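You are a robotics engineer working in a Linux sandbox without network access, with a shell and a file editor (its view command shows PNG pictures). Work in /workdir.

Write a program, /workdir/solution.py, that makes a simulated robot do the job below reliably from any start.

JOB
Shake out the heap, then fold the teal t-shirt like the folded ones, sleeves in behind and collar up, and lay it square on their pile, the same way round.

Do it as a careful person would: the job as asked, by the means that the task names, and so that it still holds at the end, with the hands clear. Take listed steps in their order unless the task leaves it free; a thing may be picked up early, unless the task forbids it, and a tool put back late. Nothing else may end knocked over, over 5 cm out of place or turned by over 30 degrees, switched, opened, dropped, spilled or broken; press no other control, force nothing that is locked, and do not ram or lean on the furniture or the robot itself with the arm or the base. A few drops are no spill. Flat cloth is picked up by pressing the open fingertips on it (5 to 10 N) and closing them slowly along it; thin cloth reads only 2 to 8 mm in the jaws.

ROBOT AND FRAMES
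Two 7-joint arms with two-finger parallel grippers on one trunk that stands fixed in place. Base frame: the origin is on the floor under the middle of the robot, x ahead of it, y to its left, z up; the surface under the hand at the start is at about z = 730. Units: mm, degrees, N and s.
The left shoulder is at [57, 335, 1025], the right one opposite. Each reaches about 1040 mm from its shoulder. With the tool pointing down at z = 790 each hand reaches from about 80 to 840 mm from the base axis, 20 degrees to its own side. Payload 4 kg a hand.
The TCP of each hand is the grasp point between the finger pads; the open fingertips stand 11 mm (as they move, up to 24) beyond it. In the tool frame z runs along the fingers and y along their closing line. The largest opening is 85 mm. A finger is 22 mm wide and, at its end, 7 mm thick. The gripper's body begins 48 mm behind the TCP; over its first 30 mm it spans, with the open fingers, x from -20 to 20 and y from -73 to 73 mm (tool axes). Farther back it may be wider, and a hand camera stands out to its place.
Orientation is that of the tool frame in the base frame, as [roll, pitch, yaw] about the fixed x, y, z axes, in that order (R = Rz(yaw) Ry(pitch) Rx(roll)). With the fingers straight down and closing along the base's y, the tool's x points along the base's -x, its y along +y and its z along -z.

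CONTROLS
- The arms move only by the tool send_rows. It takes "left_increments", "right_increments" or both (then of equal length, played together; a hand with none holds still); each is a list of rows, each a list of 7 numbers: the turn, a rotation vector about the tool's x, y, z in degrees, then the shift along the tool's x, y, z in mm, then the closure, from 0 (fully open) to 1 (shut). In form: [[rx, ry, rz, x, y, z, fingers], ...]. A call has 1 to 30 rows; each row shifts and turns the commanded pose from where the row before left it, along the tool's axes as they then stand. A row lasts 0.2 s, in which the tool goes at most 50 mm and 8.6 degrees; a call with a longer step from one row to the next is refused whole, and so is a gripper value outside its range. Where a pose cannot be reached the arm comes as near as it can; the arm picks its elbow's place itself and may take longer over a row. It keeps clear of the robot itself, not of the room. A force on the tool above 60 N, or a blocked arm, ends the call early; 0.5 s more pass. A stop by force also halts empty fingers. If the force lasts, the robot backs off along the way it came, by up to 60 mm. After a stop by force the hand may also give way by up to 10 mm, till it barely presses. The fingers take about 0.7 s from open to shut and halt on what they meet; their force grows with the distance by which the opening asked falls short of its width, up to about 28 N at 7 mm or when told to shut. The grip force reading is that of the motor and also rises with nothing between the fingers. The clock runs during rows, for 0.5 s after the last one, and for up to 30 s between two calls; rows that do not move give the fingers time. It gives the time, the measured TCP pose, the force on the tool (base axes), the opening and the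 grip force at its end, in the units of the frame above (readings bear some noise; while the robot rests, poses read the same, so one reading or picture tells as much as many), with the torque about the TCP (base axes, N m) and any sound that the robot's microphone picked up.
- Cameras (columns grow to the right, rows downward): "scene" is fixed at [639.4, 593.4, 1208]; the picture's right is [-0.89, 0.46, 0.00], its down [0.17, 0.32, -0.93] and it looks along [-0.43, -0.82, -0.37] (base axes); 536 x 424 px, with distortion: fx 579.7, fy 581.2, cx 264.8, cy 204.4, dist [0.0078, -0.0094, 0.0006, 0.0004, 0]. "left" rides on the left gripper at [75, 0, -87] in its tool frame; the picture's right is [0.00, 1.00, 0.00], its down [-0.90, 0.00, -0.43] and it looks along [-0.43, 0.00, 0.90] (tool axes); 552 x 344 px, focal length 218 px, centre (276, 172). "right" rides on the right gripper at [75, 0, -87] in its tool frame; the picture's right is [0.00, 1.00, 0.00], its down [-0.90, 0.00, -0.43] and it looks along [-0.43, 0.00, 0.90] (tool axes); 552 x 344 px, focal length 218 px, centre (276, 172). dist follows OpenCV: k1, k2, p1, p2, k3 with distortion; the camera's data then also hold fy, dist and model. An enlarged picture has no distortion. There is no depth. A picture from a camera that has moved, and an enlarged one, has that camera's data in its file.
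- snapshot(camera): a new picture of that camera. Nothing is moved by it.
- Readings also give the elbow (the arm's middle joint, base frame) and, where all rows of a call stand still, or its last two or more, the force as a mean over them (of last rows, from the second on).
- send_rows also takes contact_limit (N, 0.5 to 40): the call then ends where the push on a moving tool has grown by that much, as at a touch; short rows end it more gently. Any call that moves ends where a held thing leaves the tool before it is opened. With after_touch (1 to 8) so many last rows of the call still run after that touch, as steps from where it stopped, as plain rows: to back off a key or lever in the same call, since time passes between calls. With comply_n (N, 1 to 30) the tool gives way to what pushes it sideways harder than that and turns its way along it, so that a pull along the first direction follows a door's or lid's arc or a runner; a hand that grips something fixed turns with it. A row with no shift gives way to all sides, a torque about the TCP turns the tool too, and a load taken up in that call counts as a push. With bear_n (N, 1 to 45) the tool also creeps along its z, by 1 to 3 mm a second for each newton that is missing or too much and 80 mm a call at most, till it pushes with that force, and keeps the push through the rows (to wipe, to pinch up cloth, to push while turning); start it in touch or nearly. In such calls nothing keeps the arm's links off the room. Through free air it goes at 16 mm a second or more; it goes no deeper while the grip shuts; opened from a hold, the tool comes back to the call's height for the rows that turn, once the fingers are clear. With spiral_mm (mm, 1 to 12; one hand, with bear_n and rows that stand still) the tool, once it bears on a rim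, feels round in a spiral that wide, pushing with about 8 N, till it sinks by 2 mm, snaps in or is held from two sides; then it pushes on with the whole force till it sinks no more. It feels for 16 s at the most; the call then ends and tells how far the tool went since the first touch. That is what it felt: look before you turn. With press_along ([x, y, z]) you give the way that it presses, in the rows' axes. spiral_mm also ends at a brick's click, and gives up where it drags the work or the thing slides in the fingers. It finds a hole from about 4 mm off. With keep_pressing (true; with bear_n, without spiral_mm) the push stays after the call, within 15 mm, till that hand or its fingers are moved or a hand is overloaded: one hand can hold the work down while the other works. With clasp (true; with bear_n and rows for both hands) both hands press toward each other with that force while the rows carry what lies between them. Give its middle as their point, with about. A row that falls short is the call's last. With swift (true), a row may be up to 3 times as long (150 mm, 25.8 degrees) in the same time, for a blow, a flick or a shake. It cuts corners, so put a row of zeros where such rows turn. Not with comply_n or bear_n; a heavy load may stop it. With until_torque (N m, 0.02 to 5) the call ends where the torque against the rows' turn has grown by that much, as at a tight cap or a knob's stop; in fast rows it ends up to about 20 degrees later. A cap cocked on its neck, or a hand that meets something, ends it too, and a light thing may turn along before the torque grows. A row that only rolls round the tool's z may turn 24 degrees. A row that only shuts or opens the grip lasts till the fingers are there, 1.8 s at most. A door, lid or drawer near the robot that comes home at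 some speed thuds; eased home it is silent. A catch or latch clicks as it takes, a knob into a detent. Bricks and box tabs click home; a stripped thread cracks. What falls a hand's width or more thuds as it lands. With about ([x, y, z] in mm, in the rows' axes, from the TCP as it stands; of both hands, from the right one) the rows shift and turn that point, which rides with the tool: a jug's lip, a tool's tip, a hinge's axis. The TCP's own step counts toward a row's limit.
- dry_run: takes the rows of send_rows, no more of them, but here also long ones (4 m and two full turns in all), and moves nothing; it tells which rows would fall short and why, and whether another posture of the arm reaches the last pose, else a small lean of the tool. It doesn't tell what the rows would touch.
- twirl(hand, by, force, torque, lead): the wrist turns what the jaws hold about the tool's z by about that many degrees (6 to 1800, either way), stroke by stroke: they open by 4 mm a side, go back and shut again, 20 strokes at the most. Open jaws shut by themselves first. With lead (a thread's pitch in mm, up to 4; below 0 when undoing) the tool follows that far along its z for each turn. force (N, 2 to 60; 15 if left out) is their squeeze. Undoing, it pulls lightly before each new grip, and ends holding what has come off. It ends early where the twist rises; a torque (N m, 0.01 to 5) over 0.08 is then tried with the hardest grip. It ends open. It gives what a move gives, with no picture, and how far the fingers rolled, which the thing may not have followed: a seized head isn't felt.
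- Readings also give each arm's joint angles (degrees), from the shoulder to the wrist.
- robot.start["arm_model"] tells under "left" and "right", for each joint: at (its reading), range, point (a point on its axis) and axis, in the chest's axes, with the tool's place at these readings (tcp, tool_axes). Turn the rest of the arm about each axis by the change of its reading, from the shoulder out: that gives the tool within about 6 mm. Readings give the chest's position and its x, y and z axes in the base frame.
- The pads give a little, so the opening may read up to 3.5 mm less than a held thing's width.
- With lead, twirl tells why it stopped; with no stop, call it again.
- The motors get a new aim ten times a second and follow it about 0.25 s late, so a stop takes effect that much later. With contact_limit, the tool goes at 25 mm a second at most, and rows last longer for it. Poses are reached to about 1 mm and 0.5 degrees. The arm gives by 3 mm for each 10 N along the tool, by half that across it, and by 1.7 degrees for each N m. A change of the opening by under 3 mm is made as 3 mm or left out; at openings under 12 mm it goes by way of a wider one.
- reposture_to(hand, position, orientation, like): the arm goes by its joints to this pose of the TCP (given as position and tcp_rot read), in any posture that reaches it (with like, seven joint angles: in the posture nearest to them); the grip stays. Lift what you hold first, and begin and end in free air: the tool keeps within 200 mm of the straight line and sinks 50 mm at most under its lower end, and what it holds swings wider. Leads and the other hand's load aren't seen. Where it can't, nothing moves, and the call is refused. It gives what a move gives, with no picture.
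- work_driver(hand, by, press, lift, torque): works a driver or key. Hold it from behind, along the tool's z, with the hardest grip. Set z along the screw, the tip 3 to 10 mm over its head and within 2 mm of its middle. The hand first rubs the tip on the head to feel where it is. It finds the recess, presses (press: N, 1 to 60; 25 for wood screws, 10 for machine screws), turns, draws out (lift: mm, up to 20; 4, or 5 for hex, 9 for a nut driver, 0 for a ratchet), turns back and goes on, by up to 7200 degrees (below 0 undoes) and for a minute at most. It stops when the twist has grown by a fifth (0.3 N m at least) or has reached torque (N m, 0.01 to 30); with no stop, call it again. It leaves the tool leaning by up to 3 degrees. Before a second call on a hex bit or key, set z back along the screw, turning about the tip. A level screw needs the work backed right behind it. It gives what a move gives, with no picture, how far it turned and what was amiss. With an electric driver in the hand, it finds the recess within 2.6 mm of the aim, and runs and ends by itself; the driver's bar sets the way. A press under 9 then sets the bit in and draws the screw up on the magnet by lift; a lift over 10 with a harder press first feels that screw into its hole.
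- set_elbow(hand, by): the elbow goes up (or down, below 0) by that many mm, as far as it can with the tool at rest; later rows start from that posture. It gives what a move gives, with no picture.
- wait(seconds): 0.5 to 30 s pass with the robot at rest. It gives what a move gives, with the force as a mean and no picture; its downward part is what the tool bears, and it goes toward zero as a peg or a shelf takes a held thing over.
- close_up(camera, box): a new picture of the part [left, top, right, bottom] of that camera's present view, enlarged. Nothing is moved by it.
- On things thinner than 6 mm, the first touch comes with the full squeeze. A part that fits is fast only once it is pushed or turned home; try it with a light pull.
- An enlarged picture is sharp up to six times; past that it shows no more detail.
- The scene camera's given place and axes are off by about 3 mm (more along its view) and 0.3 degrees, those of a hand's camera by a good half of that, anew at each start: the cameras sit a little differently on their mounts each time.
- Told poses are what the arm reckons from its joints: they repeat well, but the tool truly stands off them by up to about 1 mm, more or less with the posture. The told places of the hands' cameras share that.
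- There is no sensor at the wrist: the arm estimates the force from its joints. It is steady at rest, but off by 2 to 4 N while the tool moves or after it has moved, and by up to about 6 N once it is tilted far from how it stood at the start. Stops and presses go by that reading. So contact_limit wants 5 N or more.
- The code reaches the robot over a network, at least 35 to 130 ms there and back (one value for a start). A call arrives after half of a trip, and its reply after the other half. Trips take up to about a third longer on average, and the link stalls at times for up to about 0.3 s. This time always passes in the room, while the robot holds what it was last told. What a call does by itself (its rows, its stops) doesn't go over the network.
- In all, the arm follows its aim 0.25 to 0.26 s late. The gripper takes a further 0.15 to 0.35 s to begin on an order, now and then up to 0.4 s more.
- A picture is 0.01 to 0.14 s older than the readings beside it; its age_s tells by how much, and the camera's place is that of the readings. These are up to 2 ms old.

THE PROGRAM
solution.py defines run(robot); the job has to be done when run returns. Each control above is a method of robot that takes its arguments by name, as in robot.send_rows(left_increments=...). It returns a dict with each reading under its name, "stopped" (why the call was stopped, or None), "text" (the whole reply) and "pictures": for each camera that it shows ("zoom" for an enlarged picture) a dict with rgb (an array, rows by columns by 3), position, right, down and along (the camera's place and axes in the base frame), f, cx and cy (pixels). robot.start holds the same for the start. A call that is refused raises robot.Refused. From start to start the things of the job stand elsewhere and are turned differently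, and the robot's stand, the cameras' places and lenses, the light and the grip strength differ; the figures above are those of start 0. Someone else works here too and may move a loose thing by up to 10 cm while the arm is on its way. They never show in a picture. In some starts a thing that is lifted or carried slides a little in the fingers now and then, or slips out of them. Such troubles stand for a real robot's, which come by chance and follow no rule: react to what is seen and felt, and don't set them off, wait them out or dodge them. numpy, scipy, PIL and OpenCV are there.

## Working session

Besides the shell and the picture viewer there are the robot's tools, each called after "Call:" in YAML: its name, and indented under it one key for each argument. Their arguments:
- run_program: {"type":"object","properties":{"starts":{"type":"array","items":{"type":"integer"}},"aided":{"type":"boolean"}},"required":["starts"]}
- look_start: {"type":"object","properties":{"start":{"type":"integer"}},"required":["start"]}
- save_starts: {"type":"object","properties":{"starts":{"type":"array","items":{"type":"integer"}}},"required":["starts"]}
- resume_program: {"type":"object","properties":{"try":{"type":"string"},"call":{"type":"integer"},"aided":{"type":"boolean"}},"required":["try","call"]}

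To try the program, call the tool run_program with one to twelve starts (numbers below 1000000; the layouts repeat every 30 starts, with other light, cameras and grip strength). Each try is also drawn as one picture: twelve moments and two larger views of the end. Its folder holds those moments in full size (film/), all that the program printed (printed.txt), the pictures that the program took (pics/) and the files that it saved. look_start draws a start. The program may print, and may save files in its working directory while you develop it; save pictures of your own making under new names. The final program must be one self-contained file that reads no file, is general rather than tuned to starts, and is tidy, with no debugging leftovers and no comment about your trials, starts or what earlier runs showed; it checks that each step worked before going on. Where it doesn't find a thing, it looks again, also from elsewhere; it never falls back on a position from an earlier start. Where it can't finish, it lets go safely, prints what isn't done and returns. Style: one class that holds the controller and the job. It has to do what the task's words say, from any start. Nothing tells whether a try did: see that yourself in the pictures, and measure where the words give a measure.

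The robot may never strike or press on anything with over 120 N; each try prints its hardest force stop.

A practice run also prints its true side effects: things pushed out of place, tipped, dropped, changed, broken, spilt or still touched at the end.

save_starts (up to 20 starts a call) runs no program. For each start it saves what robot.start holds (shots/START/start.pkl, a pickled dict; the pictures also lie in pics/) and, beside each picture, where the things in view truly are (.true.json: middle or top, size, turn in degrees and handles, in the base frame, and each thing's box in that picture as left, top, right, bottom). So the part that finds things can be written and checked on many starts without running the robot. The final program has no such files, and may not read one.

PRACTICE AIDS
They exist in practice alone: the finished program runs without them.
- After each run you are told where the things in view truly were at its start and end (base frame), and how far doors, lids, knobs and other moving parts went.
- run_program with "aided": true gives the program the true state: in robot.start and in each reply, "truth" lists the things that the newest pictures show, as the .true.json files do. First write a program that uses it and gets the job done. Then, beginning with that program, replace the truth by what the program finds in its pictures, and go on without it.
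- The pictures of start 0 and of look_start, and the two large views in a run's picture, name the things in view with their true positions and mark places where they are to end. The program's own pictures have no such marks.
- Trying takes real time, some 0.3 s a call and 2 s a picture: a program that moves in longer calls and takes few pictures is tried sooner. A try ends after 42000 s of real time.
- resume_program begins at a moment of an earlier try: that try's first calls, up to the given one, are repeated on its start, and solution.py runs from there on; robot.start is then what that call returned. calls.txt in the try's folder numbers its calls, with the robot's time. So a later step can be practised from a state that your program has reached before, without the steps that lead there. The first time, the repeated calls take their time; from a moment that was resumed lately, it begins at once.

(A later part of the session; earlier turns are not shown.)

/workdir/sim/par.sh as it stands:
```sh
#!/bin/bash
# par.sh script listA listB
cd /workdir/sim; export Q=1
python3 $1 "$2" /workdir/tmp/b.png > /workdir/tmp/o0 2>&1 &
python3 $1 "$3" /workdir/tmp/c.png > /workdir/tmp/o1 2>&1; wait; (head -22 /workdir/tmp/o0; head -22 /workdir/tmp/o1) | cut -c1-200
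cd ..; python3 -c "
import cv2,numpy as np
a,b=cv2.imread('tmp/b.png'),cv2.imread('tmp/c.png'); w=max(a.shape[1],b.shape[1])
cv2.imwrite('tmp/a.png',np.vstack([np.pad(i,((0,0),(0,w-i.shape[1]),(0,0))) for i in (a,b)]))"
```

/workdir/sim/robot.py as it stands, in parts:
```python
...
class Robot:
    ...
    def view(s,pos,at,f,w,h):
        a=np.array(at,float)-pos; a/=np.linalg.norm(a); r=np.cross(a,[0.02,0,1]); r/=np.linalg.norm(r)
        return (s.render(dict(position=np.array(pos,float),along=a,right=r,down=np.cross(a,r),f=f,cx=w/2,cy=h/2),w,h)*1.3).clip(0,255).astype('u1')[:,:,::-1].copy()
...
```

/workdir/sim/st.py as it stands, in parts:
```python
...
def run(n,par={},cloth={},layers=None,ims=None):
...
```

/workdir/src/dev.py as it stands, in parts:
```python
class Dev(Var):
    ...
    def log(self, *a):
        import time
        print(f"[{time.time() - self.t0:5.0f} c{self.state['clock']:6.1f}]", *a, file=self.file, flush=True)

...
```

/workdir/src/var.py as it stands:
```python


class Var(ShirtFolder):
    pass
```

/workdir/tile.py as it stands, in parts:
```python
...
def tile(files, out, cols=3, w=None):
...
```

View /workdir/tmp/a.png

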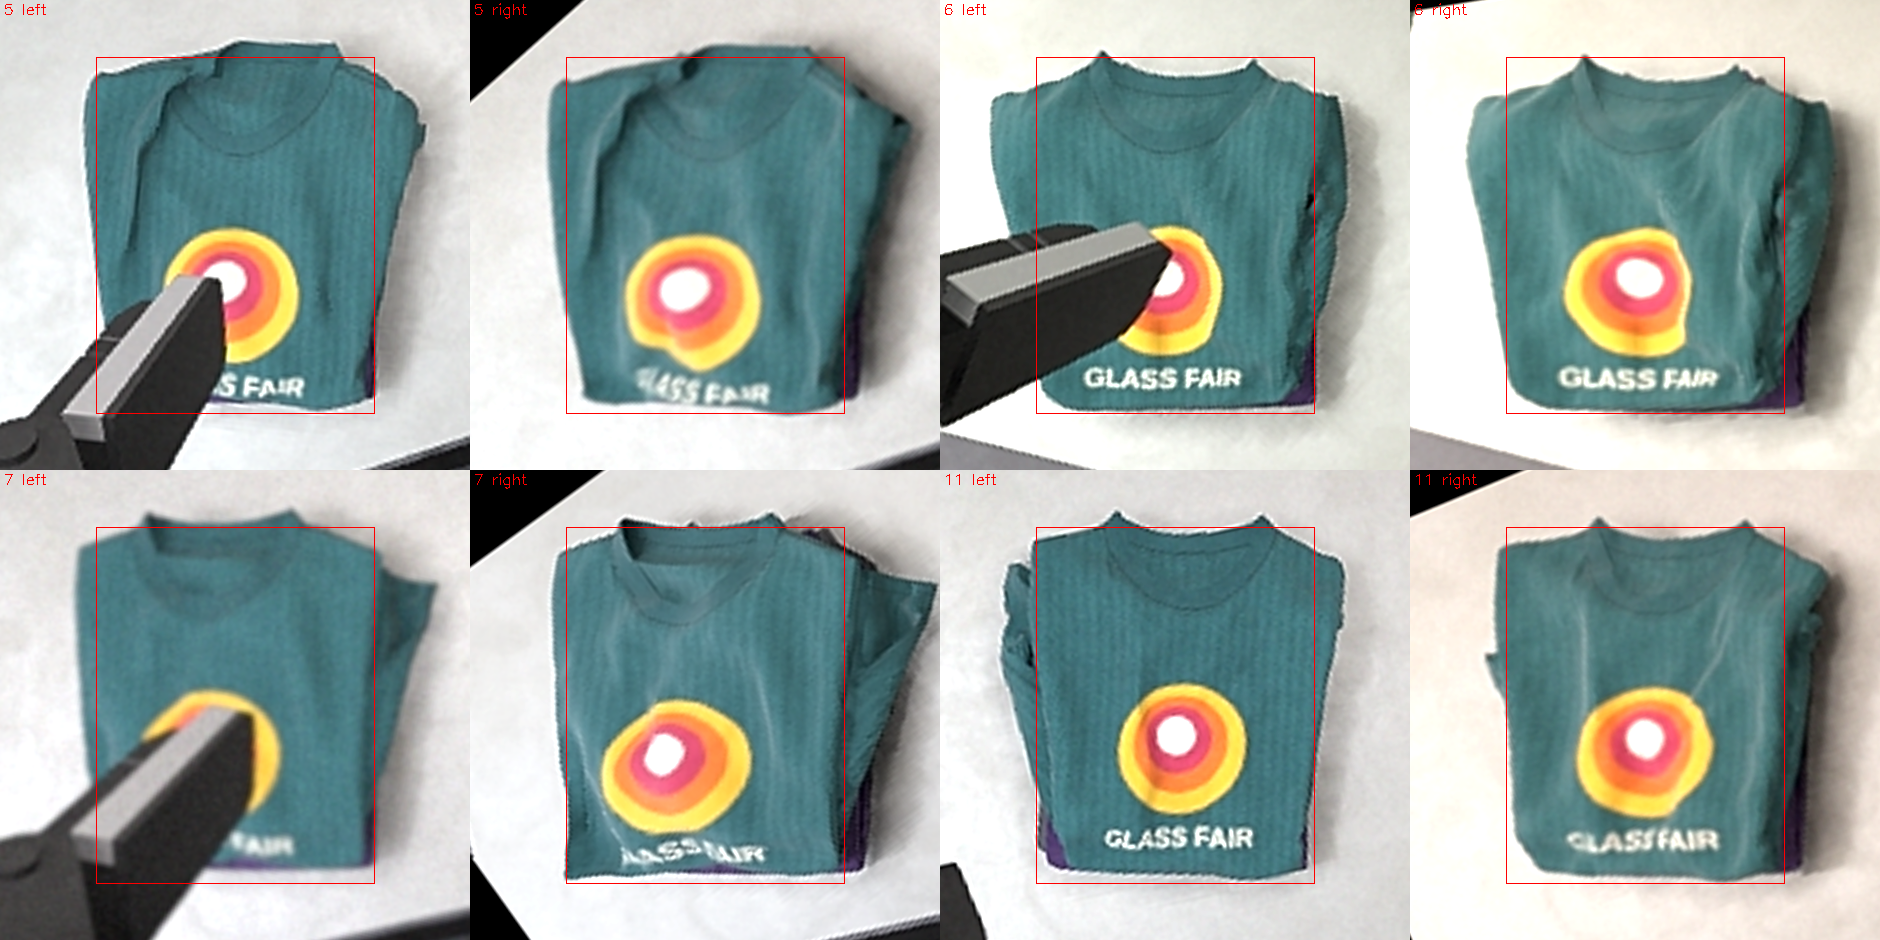

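```bash
cd /workdir; for n in 5 6 7 11; do grep truth runs/011_start$n/log.txt | tail -2 | cut -c1-420; grep -E "strip:|second:|first:|choices" runs/011_start$n/log.txt | cut -c1-160; done; grep truth runs/011_start5/log.txt | head -3 | cut -c1-500; cat sim/go.py
```

```text
[ 8214 c 258.0]    truth {'centre': [565.0, -134.0, 741.0], 'corners': [[440.0, 201.0, 755.0], [450.0, -410.0, 741.0], [708.0, -421.0, 747.0], [704.0, 218.0, 736.0]], 'top_z': 780.0, 'own_corners': [[611.0, 212.0, 732.0], [473.0, 186.0, 732.0], [617.0, -308.0, 731.0], [557.0, -317.0, 747.0]], 'lies_open': 0.51, 'neck': [574.0, -439.0, 732.0]}
[ 9027 c 290.4]    truth {'centre': [474.0, 374.0, 783.0], 'corners': [[274.0, 322.0, 778.0], [545.0, 185.0, 787.0], [664.0, 464.0, 799.0], [366.0, 564.0, 774.0]], 'top_z': 814.0, 'own_corners': [[640.0, 402.0, 772.0], [528.0, 212.0, 771.0], [563.0, 353.0, 784.0], [566.0, 352.0, 789.0]], 'lies_open': 0.3, 'neck': [647.0, 301.0, 773.0]}
[    0 c   0.0] choices {'W': 128, 'UIN': 30, 'LIFT': 220, 'HEMSPAN': 420}
[ 5684 c 164.8] first: widths [236. 235.] length 604
[ 6587 c 202.2] second: width 134 stray 17 neck -25 True
[ 8215 c 258.0] strip: widths [130. 125.] slants [-0.003  0.026] strays [ 3. 15.] crease -80
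[ 8151 c 284.2]    truth {'centre': [571.0, -124.0, 738.0], 'corners': [[427.0, 218.0, 734.0], [451.0, -415.0, 735.0], [717.0, -410.0, 738.0], [696.0, 209.0, 741.0]], 'top_z': 762.0, 'own_corners': [[609.0, 201.0, 740.0], [467.0, 223.0, 732.0], [580.0, -293.0, 732.0], [511.0, -316.0, 735.0]], 'lies_open': 0.5, 'neck': [574.0, -427.0, 732.0]}
[ 9071 c 321.5]    truth {'centre': [456.0, 446.0, 781.0], 'corners': [[264.0, 510.0, 791.0], [338.0, 282.0, 780.0], [636.0, 323.0, 757.0], [538.0, 657.0, 773.0]], 'top_z': 811.0, 'own_corners': [[545.0, 588.0, 774.0], [619.0, 347.0, 786.0], [566.0, 453.0, 778.0], [564.0, 486.0, 775.0]], 'lies_open': 0.3, 'neck': [611.0, 482.0, 771.0]}
[    0 c   0.0] choices {'W': 134, 'UIN': 50, 'LIFT': 150, 'HEMSPAN': 420}
[ 5055 c 159.0] first: widths [228. 227.] length 0
[ 5971 c 195.6] first: widths [235. 236.] length 602
[ 7646 c 250.6] second: width 142 stray 21 neck -18 True
[ 8151 c 284.2] strip: widths [128. 125.] slants [-0.028  0.   ] strays [14. 12.] crease -75
[ 7778 c 249.3]    truth {'centre': [561.0, -129.0, 740.0], 'corners': [[412.0, 194.0, 742.0], [452.0, -417.0, 760.0], [701.0, -422.0, 743.0], [709.0, 228.0, 734.0]], 'top_z': 773.0, 'own_corners': [[628.0, 225.0, 732.0], [466.0, 186.0, 733.0], [612.0, -304.0, 731.0], [523.0, -295.0, 735.0]], 'lies_open': 0.51, 'neck': [578.0, -435.0, 732.0]}
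[ 8597 c 284.0]    truth {'centre': [460.0, 455.0, 783.0], 'corners': [[274.0, 373.0, 782.0], [537.0, 238.0, 736.0], [647.0, 581.0, 778.0], [328.0, 629.0, 795.0]], 'top_z': 816.0, 'own_corners': [[621.0, 510.0, 777.0], [537.0, 245.0, 747.0], [548.0, 459.0, 777.0], [522.0, 422.0, 790.0]], 'lies_open': 0.32, 'neck': [641.0, 433.0, 771.0]}
[    0 c   0.0] choices {'W': 134, 'UIN': 30, 'LIFT': 220, 'HEMSPAN': 404}
[ 5095 c 158.2] first: widths [229. 227.] length 597
[ 6007 c 194.1] second: width 139 stray 28 neck -6 True
[ 7778 c 249.3] strip: widths [116. 136.] slants [-0.047 -0.004] strays [12. 11.] crease -62
[ 6522 c 206.3]    truth {'centre': [577.0, -121.0, 739.0], 'corners': [[446.0, 190.0, 750.0], [437.0, -405.0, 734.0], [710.0, -406.0, 737.0], [707.0, 179.0, 747.0]], 'top_z': 764.0, 'own_corners': [[696.0, 86.0, 732.0], [492.0, 165.0, 732.0], [629.0, -300.0, 731.0], [549.0, -293.0, 738.0]], 'lies_open': 0.46, 'neck': [579.0, -414.0, 732.0]}
[ 7765 c 243.5]    truth {'centre': [458.0, 423.0, 780.0], 'corners': [[294.0, 532.0, 787.0], [292.0, 296.0, 781.0], [604.0, 263.0, 770.0], [600.0, 610.0, 737.0]], 'top_z': 813.0, 'own_corners': [[600.0, 610.0, 737.0], [551.0, 290.0, 790.0], [546.0, 456.0, 781.0], [564.0, 403.0, 784.0]], 'lies_open': 0.31, 'neck': [628.0, 419.0, 771.0]}
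[    0 c   0.0] choices {'W': 134, 'UIN': 50, 'LIFT': 150, 'HEMSPAN': 404}
[ 4763 c 126.9] first: widths [230. 230.] length 576
[ 5763 c 169.9] second: width 137 stray 14 neck -9 True
[ 6523 c 206.3] strip: widths [124. 133.] slants [0.055 0.019] strays [33.  8.] crease -105
[   72 c  16.7]    truth {'centre': [430.0, 53.0, 774.0], 'corners': [[340.0, 124.0, 733.0], [364.0, -92.0, 737.0], [538.0, -19.0, 740.0], [493.0, 128.0, 791.0]], 'top_z': 874.0, 'own_corners': [[336.0, 45.0, 733.0], [440.0, 71.0, 732.0], [349.0, -72.0, 742.0], [361.0, 112.0, 731.0]], 'lies_open': 0.12, 'neck': [539.0, 21.0, 734.0]}
[ 3332 c  89.5]    truth {'centre': [433.0, -103.0, 737.0], 'corners': [[163.0, 117.0, 678.0], [395.0, -457.0, 736.0], [713.0, -147.0, 733.0], [627.0, 183.0, 739.0]], 'top_z': 773.0, 'own_corners': [[536.0, 5.0, 736.0], [172.0, 112.0, 669.0], [641.0, 161.0, 741.0], [398.0, -437.0, 740.0]], 'lies_open': 0.59, 'neck': [663.0, -213.0, 734.0]}
[ 4782 c 129.7]    truth {'centre': [463.0, -112.0, 737.0], 'corners': [[249.0, 149.0, 749.0], [261.0, -373.0, 742.0], [790.0, -339.0, 735.0], [783.0, 137.0, 739.0]], 'top_z': 767.0, 'own_corners': [[780.0, -334.0, 731.0], [758.0, 135.0, 731.0], [328.0, 190.0, 731.0], [344.0, -348.0, 741.0]], 'lies_open': 0.78, 'neck': [309.0, -116.0, 736.0]}
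import sys, os, shutil, time, traceback
os.environ['OMP_NUM_THREADS']=os.environ['OPENBLAS_NUM_THREADS']='1'
from robot import *
cv2.setNumThreads(1)
G={}; exec(compile(open('/workdir/src/main.py').read(),'/workdir/src/main.py','exec'),G); exec(compile(open('/workdir/src/var.py').read(),'var','exec'),G); exec(compile(open('/workdir/src/dev.py').read(),'dev','exec'),G)
def episode(n,film=False,prep=None,top=1,**kw):
    d=f'/workdir/tmp/sim/{n}'; shutil.rmtree(d,ignore_errors=True); os.makedirs(d); G['Dev'].folder=d
    r=Robot(n,out=film or None,**kw); s=G[os.environ.get('CLS','Dev')](r); t=time.time(); note=r.note; r.note=lambda m:(s.log('   ##',m),r.warn.append(m))
    def few(f):
        def call(*a):
            keep,r.layers=r.layers,top
            try: return f(*a)
            finally: r.layers=keep
        return call
    s.lay_by_diagonal=few(s.lay_by_diagonal); s.lay_by_shoulders=few(s.lay_by_shoulders)
    try: (prep or (lambda r,s:s.work()))(r,s)
    except Exception: traceback.print_exc()
    if not os.environ.get('Q'): print(n,r.judge(),f'{time.time()-t:.0f}s',[w[:60] for w in r.warn][:6],flush=True)
    if film: r.save_film(d+'/film.png')
    return r,s
if __name__=='__main__':
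    for n in eval(sys.argv[1]): episode(n,**eval(sys.argv[2] if len(sys.argv)>2 else '{}'))
```

```bash
cd /workdir; for n in 5 6 7 11; do awk '/>> fold_second_side/{f=1} f' runs/011_start$n/log.txt | grep -E ">> (fold|lay)|bear_n" | sed -E 's/ q[-0-9,]+ el[-0-9,]+//g' | cut -c1-190; echo; done
```

```text
[ 6587 c 202.2] >> fold_second_side 
[ 6817 c 217.9] sent 9 bear_n | l 694,225,756 e2,0,-7 F2,0,9 w4.0 g5 | r 714,-404,756 e2,-0,-7 F-2,-2,9 w4.8 g8
[ 6971 c 220.4] sent 5 bear_n | l 693,225,756 e-1,0,-0 F1,0,7 w2.9 g12 | r 714,-404,756 e0,-0,-0 F-2,-1,10 w3.6 g25
[ 7568 c 232.8] sent 9 bear_n | l 691,224,756 e1,-2,-6 F-2,-2,7 w2.5 g12 | r 714,-404,756 e0,0,0 F-1,-1,8 w3.6 g26
[ 7908 c 240.2] sent 9 bear_n | l 691,225,756 e1,-2,-7 F-0,0,7 w2.5 g26 | r 714,-404,756 e0,0,0 F0,-2,8 w3.6 g26
[ 8215 c 258.0] >> lay_on_pile 
[ 8379 c 270.5] sent 10 bear_n | l 673,-83,757 e4,0,-6 F1,2,8 w5.1 g4 | r 472,-91,760 e3,1,-2 F0,0,8 w6.8 g7
[ 8472 c 272.2] sent 5 bear_n | l 672,-83,757 e-1,-1,-0 F-1,1,8 w2.5 g26 | r 472,-90,760 e-1,1,-0 F-1,1,9 w5.1 g19

[ 7646 c 250.6] >> fold_second_side 
[ 7824 c 266.5] sent 9 bear_n | l 694,206,757 e2,0,-6 F-2,1,8 w4.1 g43 | r 714,-391,756 e2,-0,-6 F0,-2,8 w4.4 g17
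[ 8151 c 284.2] >> lay_on_pile 
[ 8329 c 297.2] sent 10 bear_n | l 646,-84,758 e3,-2,-4 F-1,1,8 w4.8 g7 | r 487,-85,760 e4,1,-2 F1,-2,8 w3.7 g15
[ 8435 c 299.1] sent 5 bear_n | l 646,-84,758 e-0,-0,-0 F-2,0,8 w3.1 g43 | r 487,-85,760 e0,0,0 F1,-2,8 w3.7 g14

[ 6006 c 194.1] >> fold_second_side 
[ 6220 c 209.4] sent 9 bear_n | l 708,212,755 e2,-0,-8 F-0,2,8 w2.4 g13 | r 708,-394,757 e2,-0,-6 F-2,3,8 w4.0 g12
[ 6927 c 221.0] sent 9 bear_n | l 708,210,756 e2,-3,-6 F-0,0,8 w2.9 g6 | r 708,-394,757 e0,0,-0 F-2,3,9 w4.0 g12
[ 7025 c 222.6] sent 5 bear_n | l 708,210,756 e-0,-0,-0 F-1,-0,7 w2.4 g39 | r 708,-394,757 e0,0,0 F-2,3,9 w4.0 g13
[ 7409 c 230.2] sent 9 bear_n | l 709,209,756 e1,-3,-6 F-0,-1,9 w2.4 g8 | r 708,-394,757 e-0,0,0 F-2,3,10 w4.0 g12
[ 7493 c 231.8] sent 5 bear_n | l 710,209,756 e-0,0,-0 F0,0,7 w1.9 g38 | r 708,-394,757 e0,0,0 F-2,2,10 w4.0 g12
[ 7778 c 249.3] >> lay_on_pile 
[ 7983 c 262.3] sent 10 bear_n | l 665,-86,756 e3,-1,-6 F2,1,8 w5.1 g10 | r 468,-86,760 e5,2,-2 F-0,2,8 w3.2 g16

[ 5763 c 169.9] >> fold_second_side 
[ 5955 c 184.8] sent 9 bear_n | l 713,169,758 e2,0,-5 F1,-0,8 w4.8 g4 | r 715,-380,757 e1,0,-6 F-4,-1,8 w5.2 g6
[ 6106 c 187.0] sent 5 bear_n | l 713,169,758 e-0,0,0 F2,-0,7 w3.6 g6 | r 715,-380,757 e0,-0,-0 F-4,-1,8 w4.0 g22
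[ 6522 c 206.3] >> lay_on_pile 
[ 6816 c 219.8] sent 10 bear_n | l 654,-68,758 e3,-1,-5 F2,1,7 w6.4 g4 | r 490,-70,761 e4,1,-1 F-1,-1,9 w8.4 g10
[ 6998 c 222.0] sent 5 bear_n | l 654,-69,758 e-0,-1,-1 F-0,-1,8 w3.2 g23 | r 490,-71,760 e-1,-1,-0 F-2,-1,9 w6.4 g18
```

```bash
cd /workdir; python3 - <<'E'
import re,glob,numpy as np
rows=[]
for f in sorted(glob.glob('runs/01[01]_start*/log.txt')):
    stage=None; prev=None
    for l in open(f):
        m=re.search(r'>> (lay_by_diagonal|lay_by_shoulders|lay_by_hem|fold_first_side|fold_second_side|lay_on_pile)',l)
        if m: stage=m.group(1)
        if '>> pinch ' in l: hands=[h[0] for h in ('left','right') if f"'{h}'" in l]; first=True
        if 'bear_n' in l and first:
            first=False
            for h,x,y,z,fz,w in re.findall(r'\| (\w) (-?\d+),(-?\d+),(-?\d+) e\S+ F-?\d+,-?\d+,(-?\d+) w(\S+)',l):
                if h in hands: rows.append((stage,h,int(z),int(fz),float(w)))
import collections
for st in ('lay_by_diagonal','lay_by_shoulders','lay_by_hem','fold_first_side','fold_second_side','lay_on_pile'):
  for h in 'lr':
    r=[(z,w) for s,hh,z,f,w in rows if s==st and hh==h]
    print(st,h,len(r),sorted(r)[:: max(1,len(r)//14)])
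E
```

```text
lay_by_diagonal l 21 [(756, 2.9), (756, 3.2), (756, 3.6), (756, 4.4), (756, 5.5), (756, 5.9), (757, 3.5), (757, 3.6), (757, 4.0), (757, 4.0), (757, 4.4), (757, 4.8), (757, 4.8), (757, 4.9), (758, 4.0), (758, 4.9), (758, 5.2), (758, 5.5), (758, 5.9), (758, 6.8), (760, 5.1)]
lay_by_diagonal r 43 [(756, 3.5), (756, 4.3), (757, 3.6), (757, 4.8), (758, 3.2), (758, 3.6), (758, 4.8), (758, 5.2), (758, 6.7), (759, 4.8), (759, 5.9), (760, 6.7), (763, 5.3), (763, 7.5), (769, 9.5)]
lay_by_shoulders l 13 [(756, 3.6), (756, 3.7), (756, 4.0), (756, 5.2), (757, 3.6), (757, 4.5), (757, 6.8), (758, 2.7), (758, 4.0), (758, 4.8), (758, 6.8), (759, 3.2), (760, 7.7)]
lay_by_shoulders r 13 [(756, 3.2), (756, 3.5), (756, 3.7), (756, 4.0), (757, 4.4), (759, 2.7), (759, 4.1), (759, 6.3), (759, 6.4), (760, 6.4), (760, 6.5), (760, 7.1), (762, 4.5)]
lay_by_hem l 15 [(756, 3.5), (756, 4.1), (756, 4.9), (756, 4.9), (756, 6.1), (757, 3.5), (757, 3.7), (757, 4.9), (757, 6.8), (758, 3.7), (758, 4.0), (758, 4.4), (758, 4.5), (759, 4.8), (759, 5.2)]
lay_by_hem r 15 [(756, 3.5), (757, 4.0), (757, 4.8), (757, 4.8), (757, 4.8), (757, 4.9), (757, 4.9), (757, 5.9), (757, 6.5), (758, 3.6), (758, 4.1), (758, 6.5), (758, 7.3), (759, 6.1), (767, 4.0)]
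fold_first_side l 12 [(756, 3.2), (756, 5.2), (757, 3.2), (757, 3.5), (757, 3.7), (757, 4.0), (757, 4.0), (757, 4.4), (758, 3.1), (758, 4.8), (758, 5.1), (759, 4.4)]
fold_first_side r 10 [(757, 2.7), (757, 3.5), (757, 4.0), (757, 4.8), (758, 4.1), (758, 4.3), (758, 4.4), (758, 4.4), (758, 4.4), (758, 4.5)]
fold_second_side l 8 [(755, 2.4), (756, 2.4), (756, 2.5), (756, 2.5), (756, 2.9), (756, 4.0), (757, 4.1), (758, 4.8)]
fold_second_side r 4 [(756, 4.4), (756, 4.8), (757, 4.0), (757, 5.2)]
lay_on_pile l 4 [(756, 5.1), (757, 5.1), (758, 4.8), (758, 6.4)]
lay_on_pile r 4 [(760, 3.2), (760, 3.7), (760, 6.8), (761, 8.4)]
```

```bash
cd /workdir; cat tmp/ed.py; cat sim/f4.py; time sim/par.sh st.py "[(11,dict(H0=h,LIFT=l),dict(bend=13),1) for h,l in ((110,30),(80,60),(110,90))]" "[(10,dict(H0=h,LIFT=l),dict(bend=13),1) for h,l in ((110,30),(80,60),(110,90))]"
```

```text
class Ed:
    def __init__(s,p): s.p=p; s.t=open(p).read()
    def rep(s,a,b):
        assert s.t.count(a)>=1,a
        s.t=s.t.replace(a,b); s.save()
    def between(s,a,b,new):
        i=s.t.index(a); j=s.t.index(b,i) if b else len(s.t); s.t=s.t[:i]+new+s.t[j:]; s.save()
    def save(s): open(s.p,'w').write(s.t)
m=Ed('/workdir/src/main.py'); d=Ed('/workdir/src/dev.py')
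from three import *
def frame(s):
    if not getattr(s,'on',0): return
    if not any(s.hold.values()) and s.t-getattr(s,'last',-9)>1.6: return
    if any(s.hold.values()): s.last=s.t
    else: pass
    if not any(s.hold.values()) and not hasattr(s,'last'): return
    sc=s.scene
    im=s.view(EYE,AT,FO,380,300); cv2.putText(im,f'{s.t:.1f}',(2,12),0,.4,(0,255,255),1); s.film.append(im)
Robot.frame=frame
n,par=eval(sys.argv[1]); EYE,AT,FO=eval(sys.argv[2]); Robot.every=int(sys.argv[3])
for k,v in {**BASE,**par}.items(): setattr(G['ShirtFolder'],k,v)
def prep(r,s):
    r.lay_flat(np.array([560,-130])+r.rs.uniform(-10,10,2),r.rs.uniform(-20,20),n%2==0)
    s.look(); s.find_pile(); c=s.find_collar(); s.placement=s.fit(s.distance,G['outline']()); s.lay_by_shoulders(c[1])
    s.look(); r.on=1; s.shake_out(); s.send(); r.wait(1); r.film.append(cv2.resize(shot(r,r.c.x.mean(0),'',330),(300,300)))
Robot.save_film=lambda *a:0
r,s=episode(n,prep=prep,heap=False,film=True)
tile(r.film[-25:],'/workdir/tmp/a.png',5)
  11 x -174..178 R [-96, -104, -118, -137, -150, -161, -169, -189] L [121, 121, 126, 129, 127, 129, 130, 138] z [803.0, 834.0] [110, 30] [13] 1
  11 x -182..180 R [-79, -115, -129, -152, -161, -174, -183, -132] L [127, 131, 134, 137, 136, 135, 138, 143] z [799.0, 827.0] [80, 60] [13] 1
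  11 x -182..181 R [-85, -118, -124, -141, -151, -155, -159, -128] L [130, 133, 135, 138, 143, 140, 141, 140] z [798.0, 822.0] [110, 90] [13] 1
   made True x -355..315 R [-131, -131, -125, -129, -126, -130, -126, -133] L [127, 125, 121, 123, 122, 124, 125, 131] z [749.0, 759.0]
  10 x -172..181 R [-77, -131, -145, -149, -163, -168, -157, -114] L [131, 130, 134, 138, 136, 139, 144, 149] z [802.0, 829.0] [110, 30] [13] 1
     right grip TABLE [652. 410. 834.] [597. 427. 794.]
  10 x -173..180 R [-106, -131, -132, -140, -143, -146, -148, -146] L [130, 135, 141, 145, 145, 147, 148, 154] z [800.0, 823.0] [80, 60] [13] 1
  10 x -177..182 R [-69, -136, -139, -144, -149, -156, -161, -154] L [128, 130, 133, 137, 140, 142, 146, 152] z [798.0, 823.0] [110, 90] [13] 1
real	0m34.554s
user	0m57.119s
sys	0m0.856s
```

View /workdir/tmp/a.png

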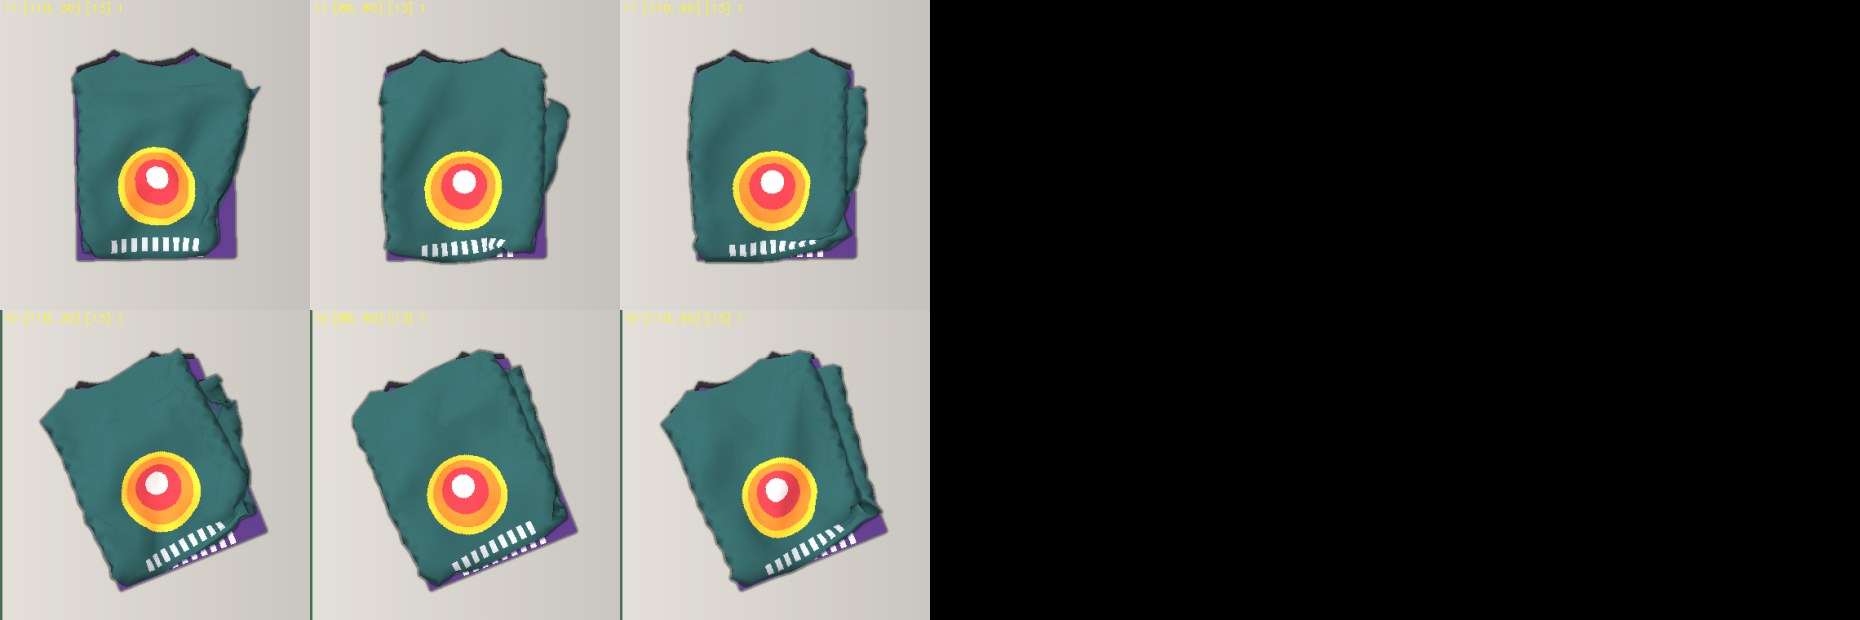

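```bash
cd /workdir; cat > sim/f5.py <<'E'
from st import *
import st
FR=[]
def frame(s):
    if not getattr(s,'on',0): return
    if any(s.hold.values()): s.last=s.t
    if s.t-getattr(s,'last',-9)>1.2: return
    sc=s.scene; s.scene=lambda skip=None:(s.c.x,s.c.T,np.zeros((1,3)))
    c=s.c.x.mean(0); im=s.view(c+EYE,[c[0],c[1],750],FO,310,310); s.scene=sc
    cv2.putText(im,f'{s.t:.1f}',(2,12),0,.4,(0,255,255),1); FR.append(im)
Robot.frame=frame; Robot.save_film=lambda *a:0; st.FILM=True
EYE,FO=eval(sys.argv[2]); Robot.every=int(sys.argv[3]); ims=[]
run(*eval(sys.argv[1]),ims=ims)
tile(FR[-23:]+[cv2.resize(ims[-1],(310,310))],'/workdir/tmp/a.png',6)
E
cd sim; Q=1 python3 f5.py "(11,dict(H0=80,LIFT=60),dict(bend=13),1)" "([-1,0,800],390)" 20
```

```text
  11 x -182..180 R [-79, -115, -129, -152, -161, -174, -183, -132] L [127, 131, 134, 137, 136, 135, 138, 143] z [799.0, 827.0] [80, 60] [13] 1
```

View /workdir/tmp/a.png

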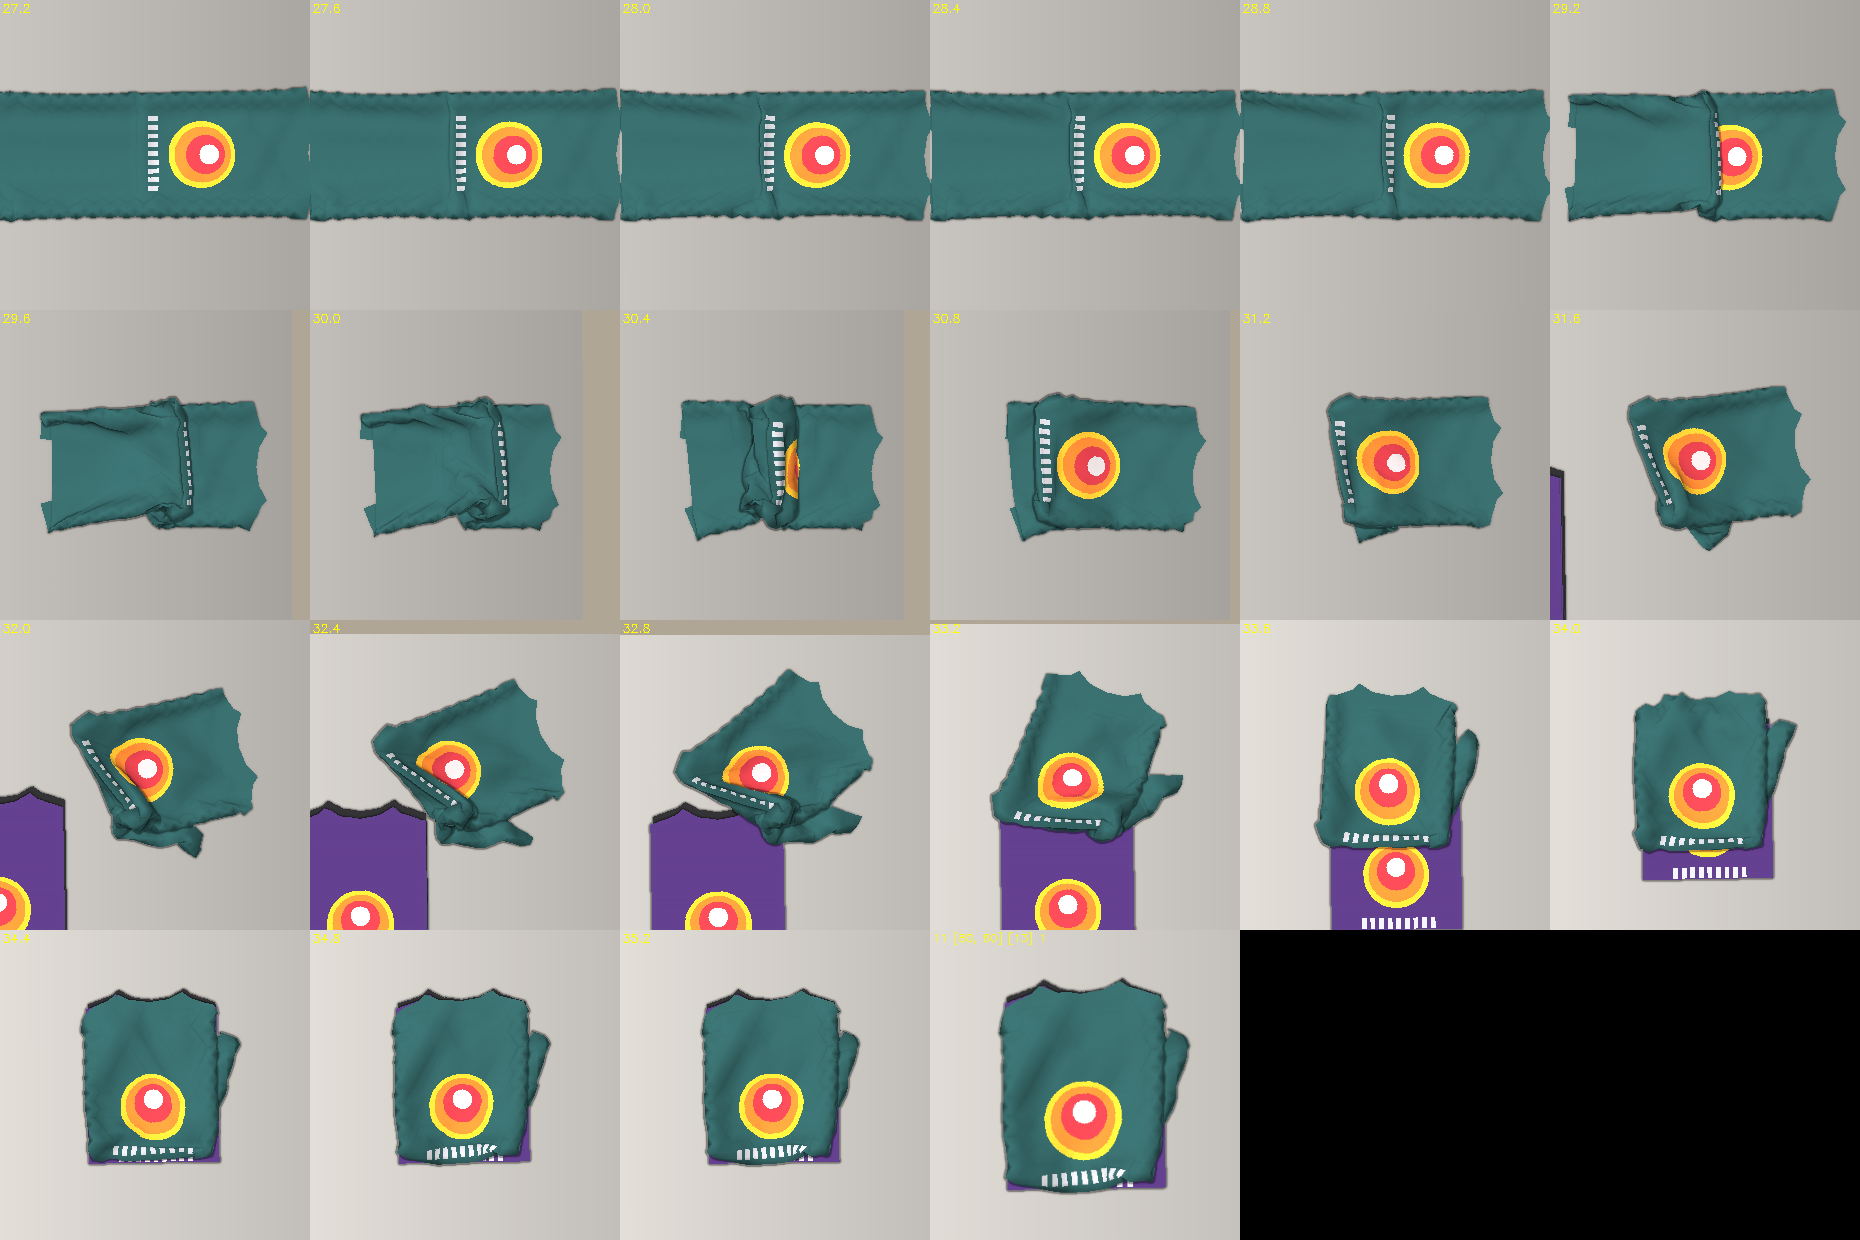

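```bash
cd /workdir; time sim/par.sh st.py "[(11,dict(H0=h,LIFT=l,UIN=u),dict(bend=13),None) for h,l in ((300,230),(100,80)) for u in (25,45,65)]" "[(11,dict(H0=h,LIFT=l,UIN=u),dict(bend=9),None) for h,l in ((300,230),(100,80)) for u in (25,45,65)]"
```

```text
  11 x -190..173 R [-136, -142, -145, -149, -151, -155, -154, -132] L [133, 145, 161, 180, 188, 194, 201, 173] z [795.0, 819.0] [300, 230, 25] [13] None
  11 x -186..169 R [-122, -138, -144, -146, -144, -144, -144, -125] L [129, 140, 158, 170, 178, 184, 188, 165] z [793.0, 822.0] [300, 230, 45] [13] None
  11 x -184..179 R [-127, -139, -139, -140, -140, -140, -139, -124] L [129, 134, 139, 144, 146, 147, 139, 136] z [801.0, 823.0] [300, 230, 65] [13] None
     SELF left wrist right cam 9 at [ 622. -150.  847.] [ 484. -153.  845.]
     SELF left wrist right cam 9 at [297. 492. 808.] [300. 353. 807.]
  11 x -186..179 R [-127, -147, -153, -158, -159, -160, -154, -131] L [130, 133, 136, 137, 139, 140, 143, 143] z [799.0, 830.0] [100, 80, 25] [13] None
  11 x -184..172 R [-127, -140, -143, -148, -149, -154, -155, -128] L [127, 127, 132, 133, 132, 132, 132, 135] z [800.0, 822.0] [100, 80, 45] [13] None
  11 x -184..179 R [-102, -136, -137, -138, -139, -139, -140, -116] L [124, 128, 129, 131, 130, 128, 130, 128] z [804.0, 822.0] [100, 80, 65] [13] None
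     SELF left wrist right cam 4 at [ 622. -174.  805.] [ 485. -178.  804.]
     SELF left wrist right cam 9 at [297. 492. 808.] [300. 353. 807.]
  11 x -186..180 R [-134, -142, -156, -161, -172, -186, -202, -131] L [138, 150, 160, 171, 178, 187, 195, 141] z [793.0, 812.0] [300, 230, 25] [9] None
  11 x -188..176 R [-129, -131, -131, -134, -139, -142, -145, -140] L [131, 146, 152, 158, 166, 172, 188, 154] z [794.0, 817.0] [300, 230, 45] [9] None
  11 x -185..179 R [-128, -133, -136, -141, -142, -143, -144, -120] L [125, 131, 137, 144, 150, 154, 150, 148] z [797.0, 820.0] [300, 230, 65] [9] None
     SELF left wrist right cam 9 at [ 620. -146.  847.] [ 484. -149.  845.]
     SELF left wrist right cam 7 at [297. 491. 808.] [300. 355. 807.]
  11 x -187..181 R [-137, -140, -148, -144, -143, -145, -133, -138] L [132, 129, 134, 140, 139, 138, 139, 142] z [798.0, 815.0] [100, 80, 25] [9] None
  11 x -187..181 R [-126, -132, -132, -134, -134, -135, -134, -123] L [123, 126, 126, 133, 135, 136, 140, 138] z [800.0, 817.0] [100, 80, 45] [9] None
  11 x -185..180 R [-122, -133, -136, -140, -140, -145, -147, -131] L [128, 131, 132, 134, 131, 130, 128, 127] z [800.0, 821.0] [100, 80, 65] [9] None
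     SELF left wrist right cam 3 at [ 620. -170.  805.] [ 485. -174.  804.]
     SELF left wrist right cam 7 at [297. 491. 808.] [300. 355. 807.]
real	0m42.658s
user	1m21.398s
sys	0m1.144s
```

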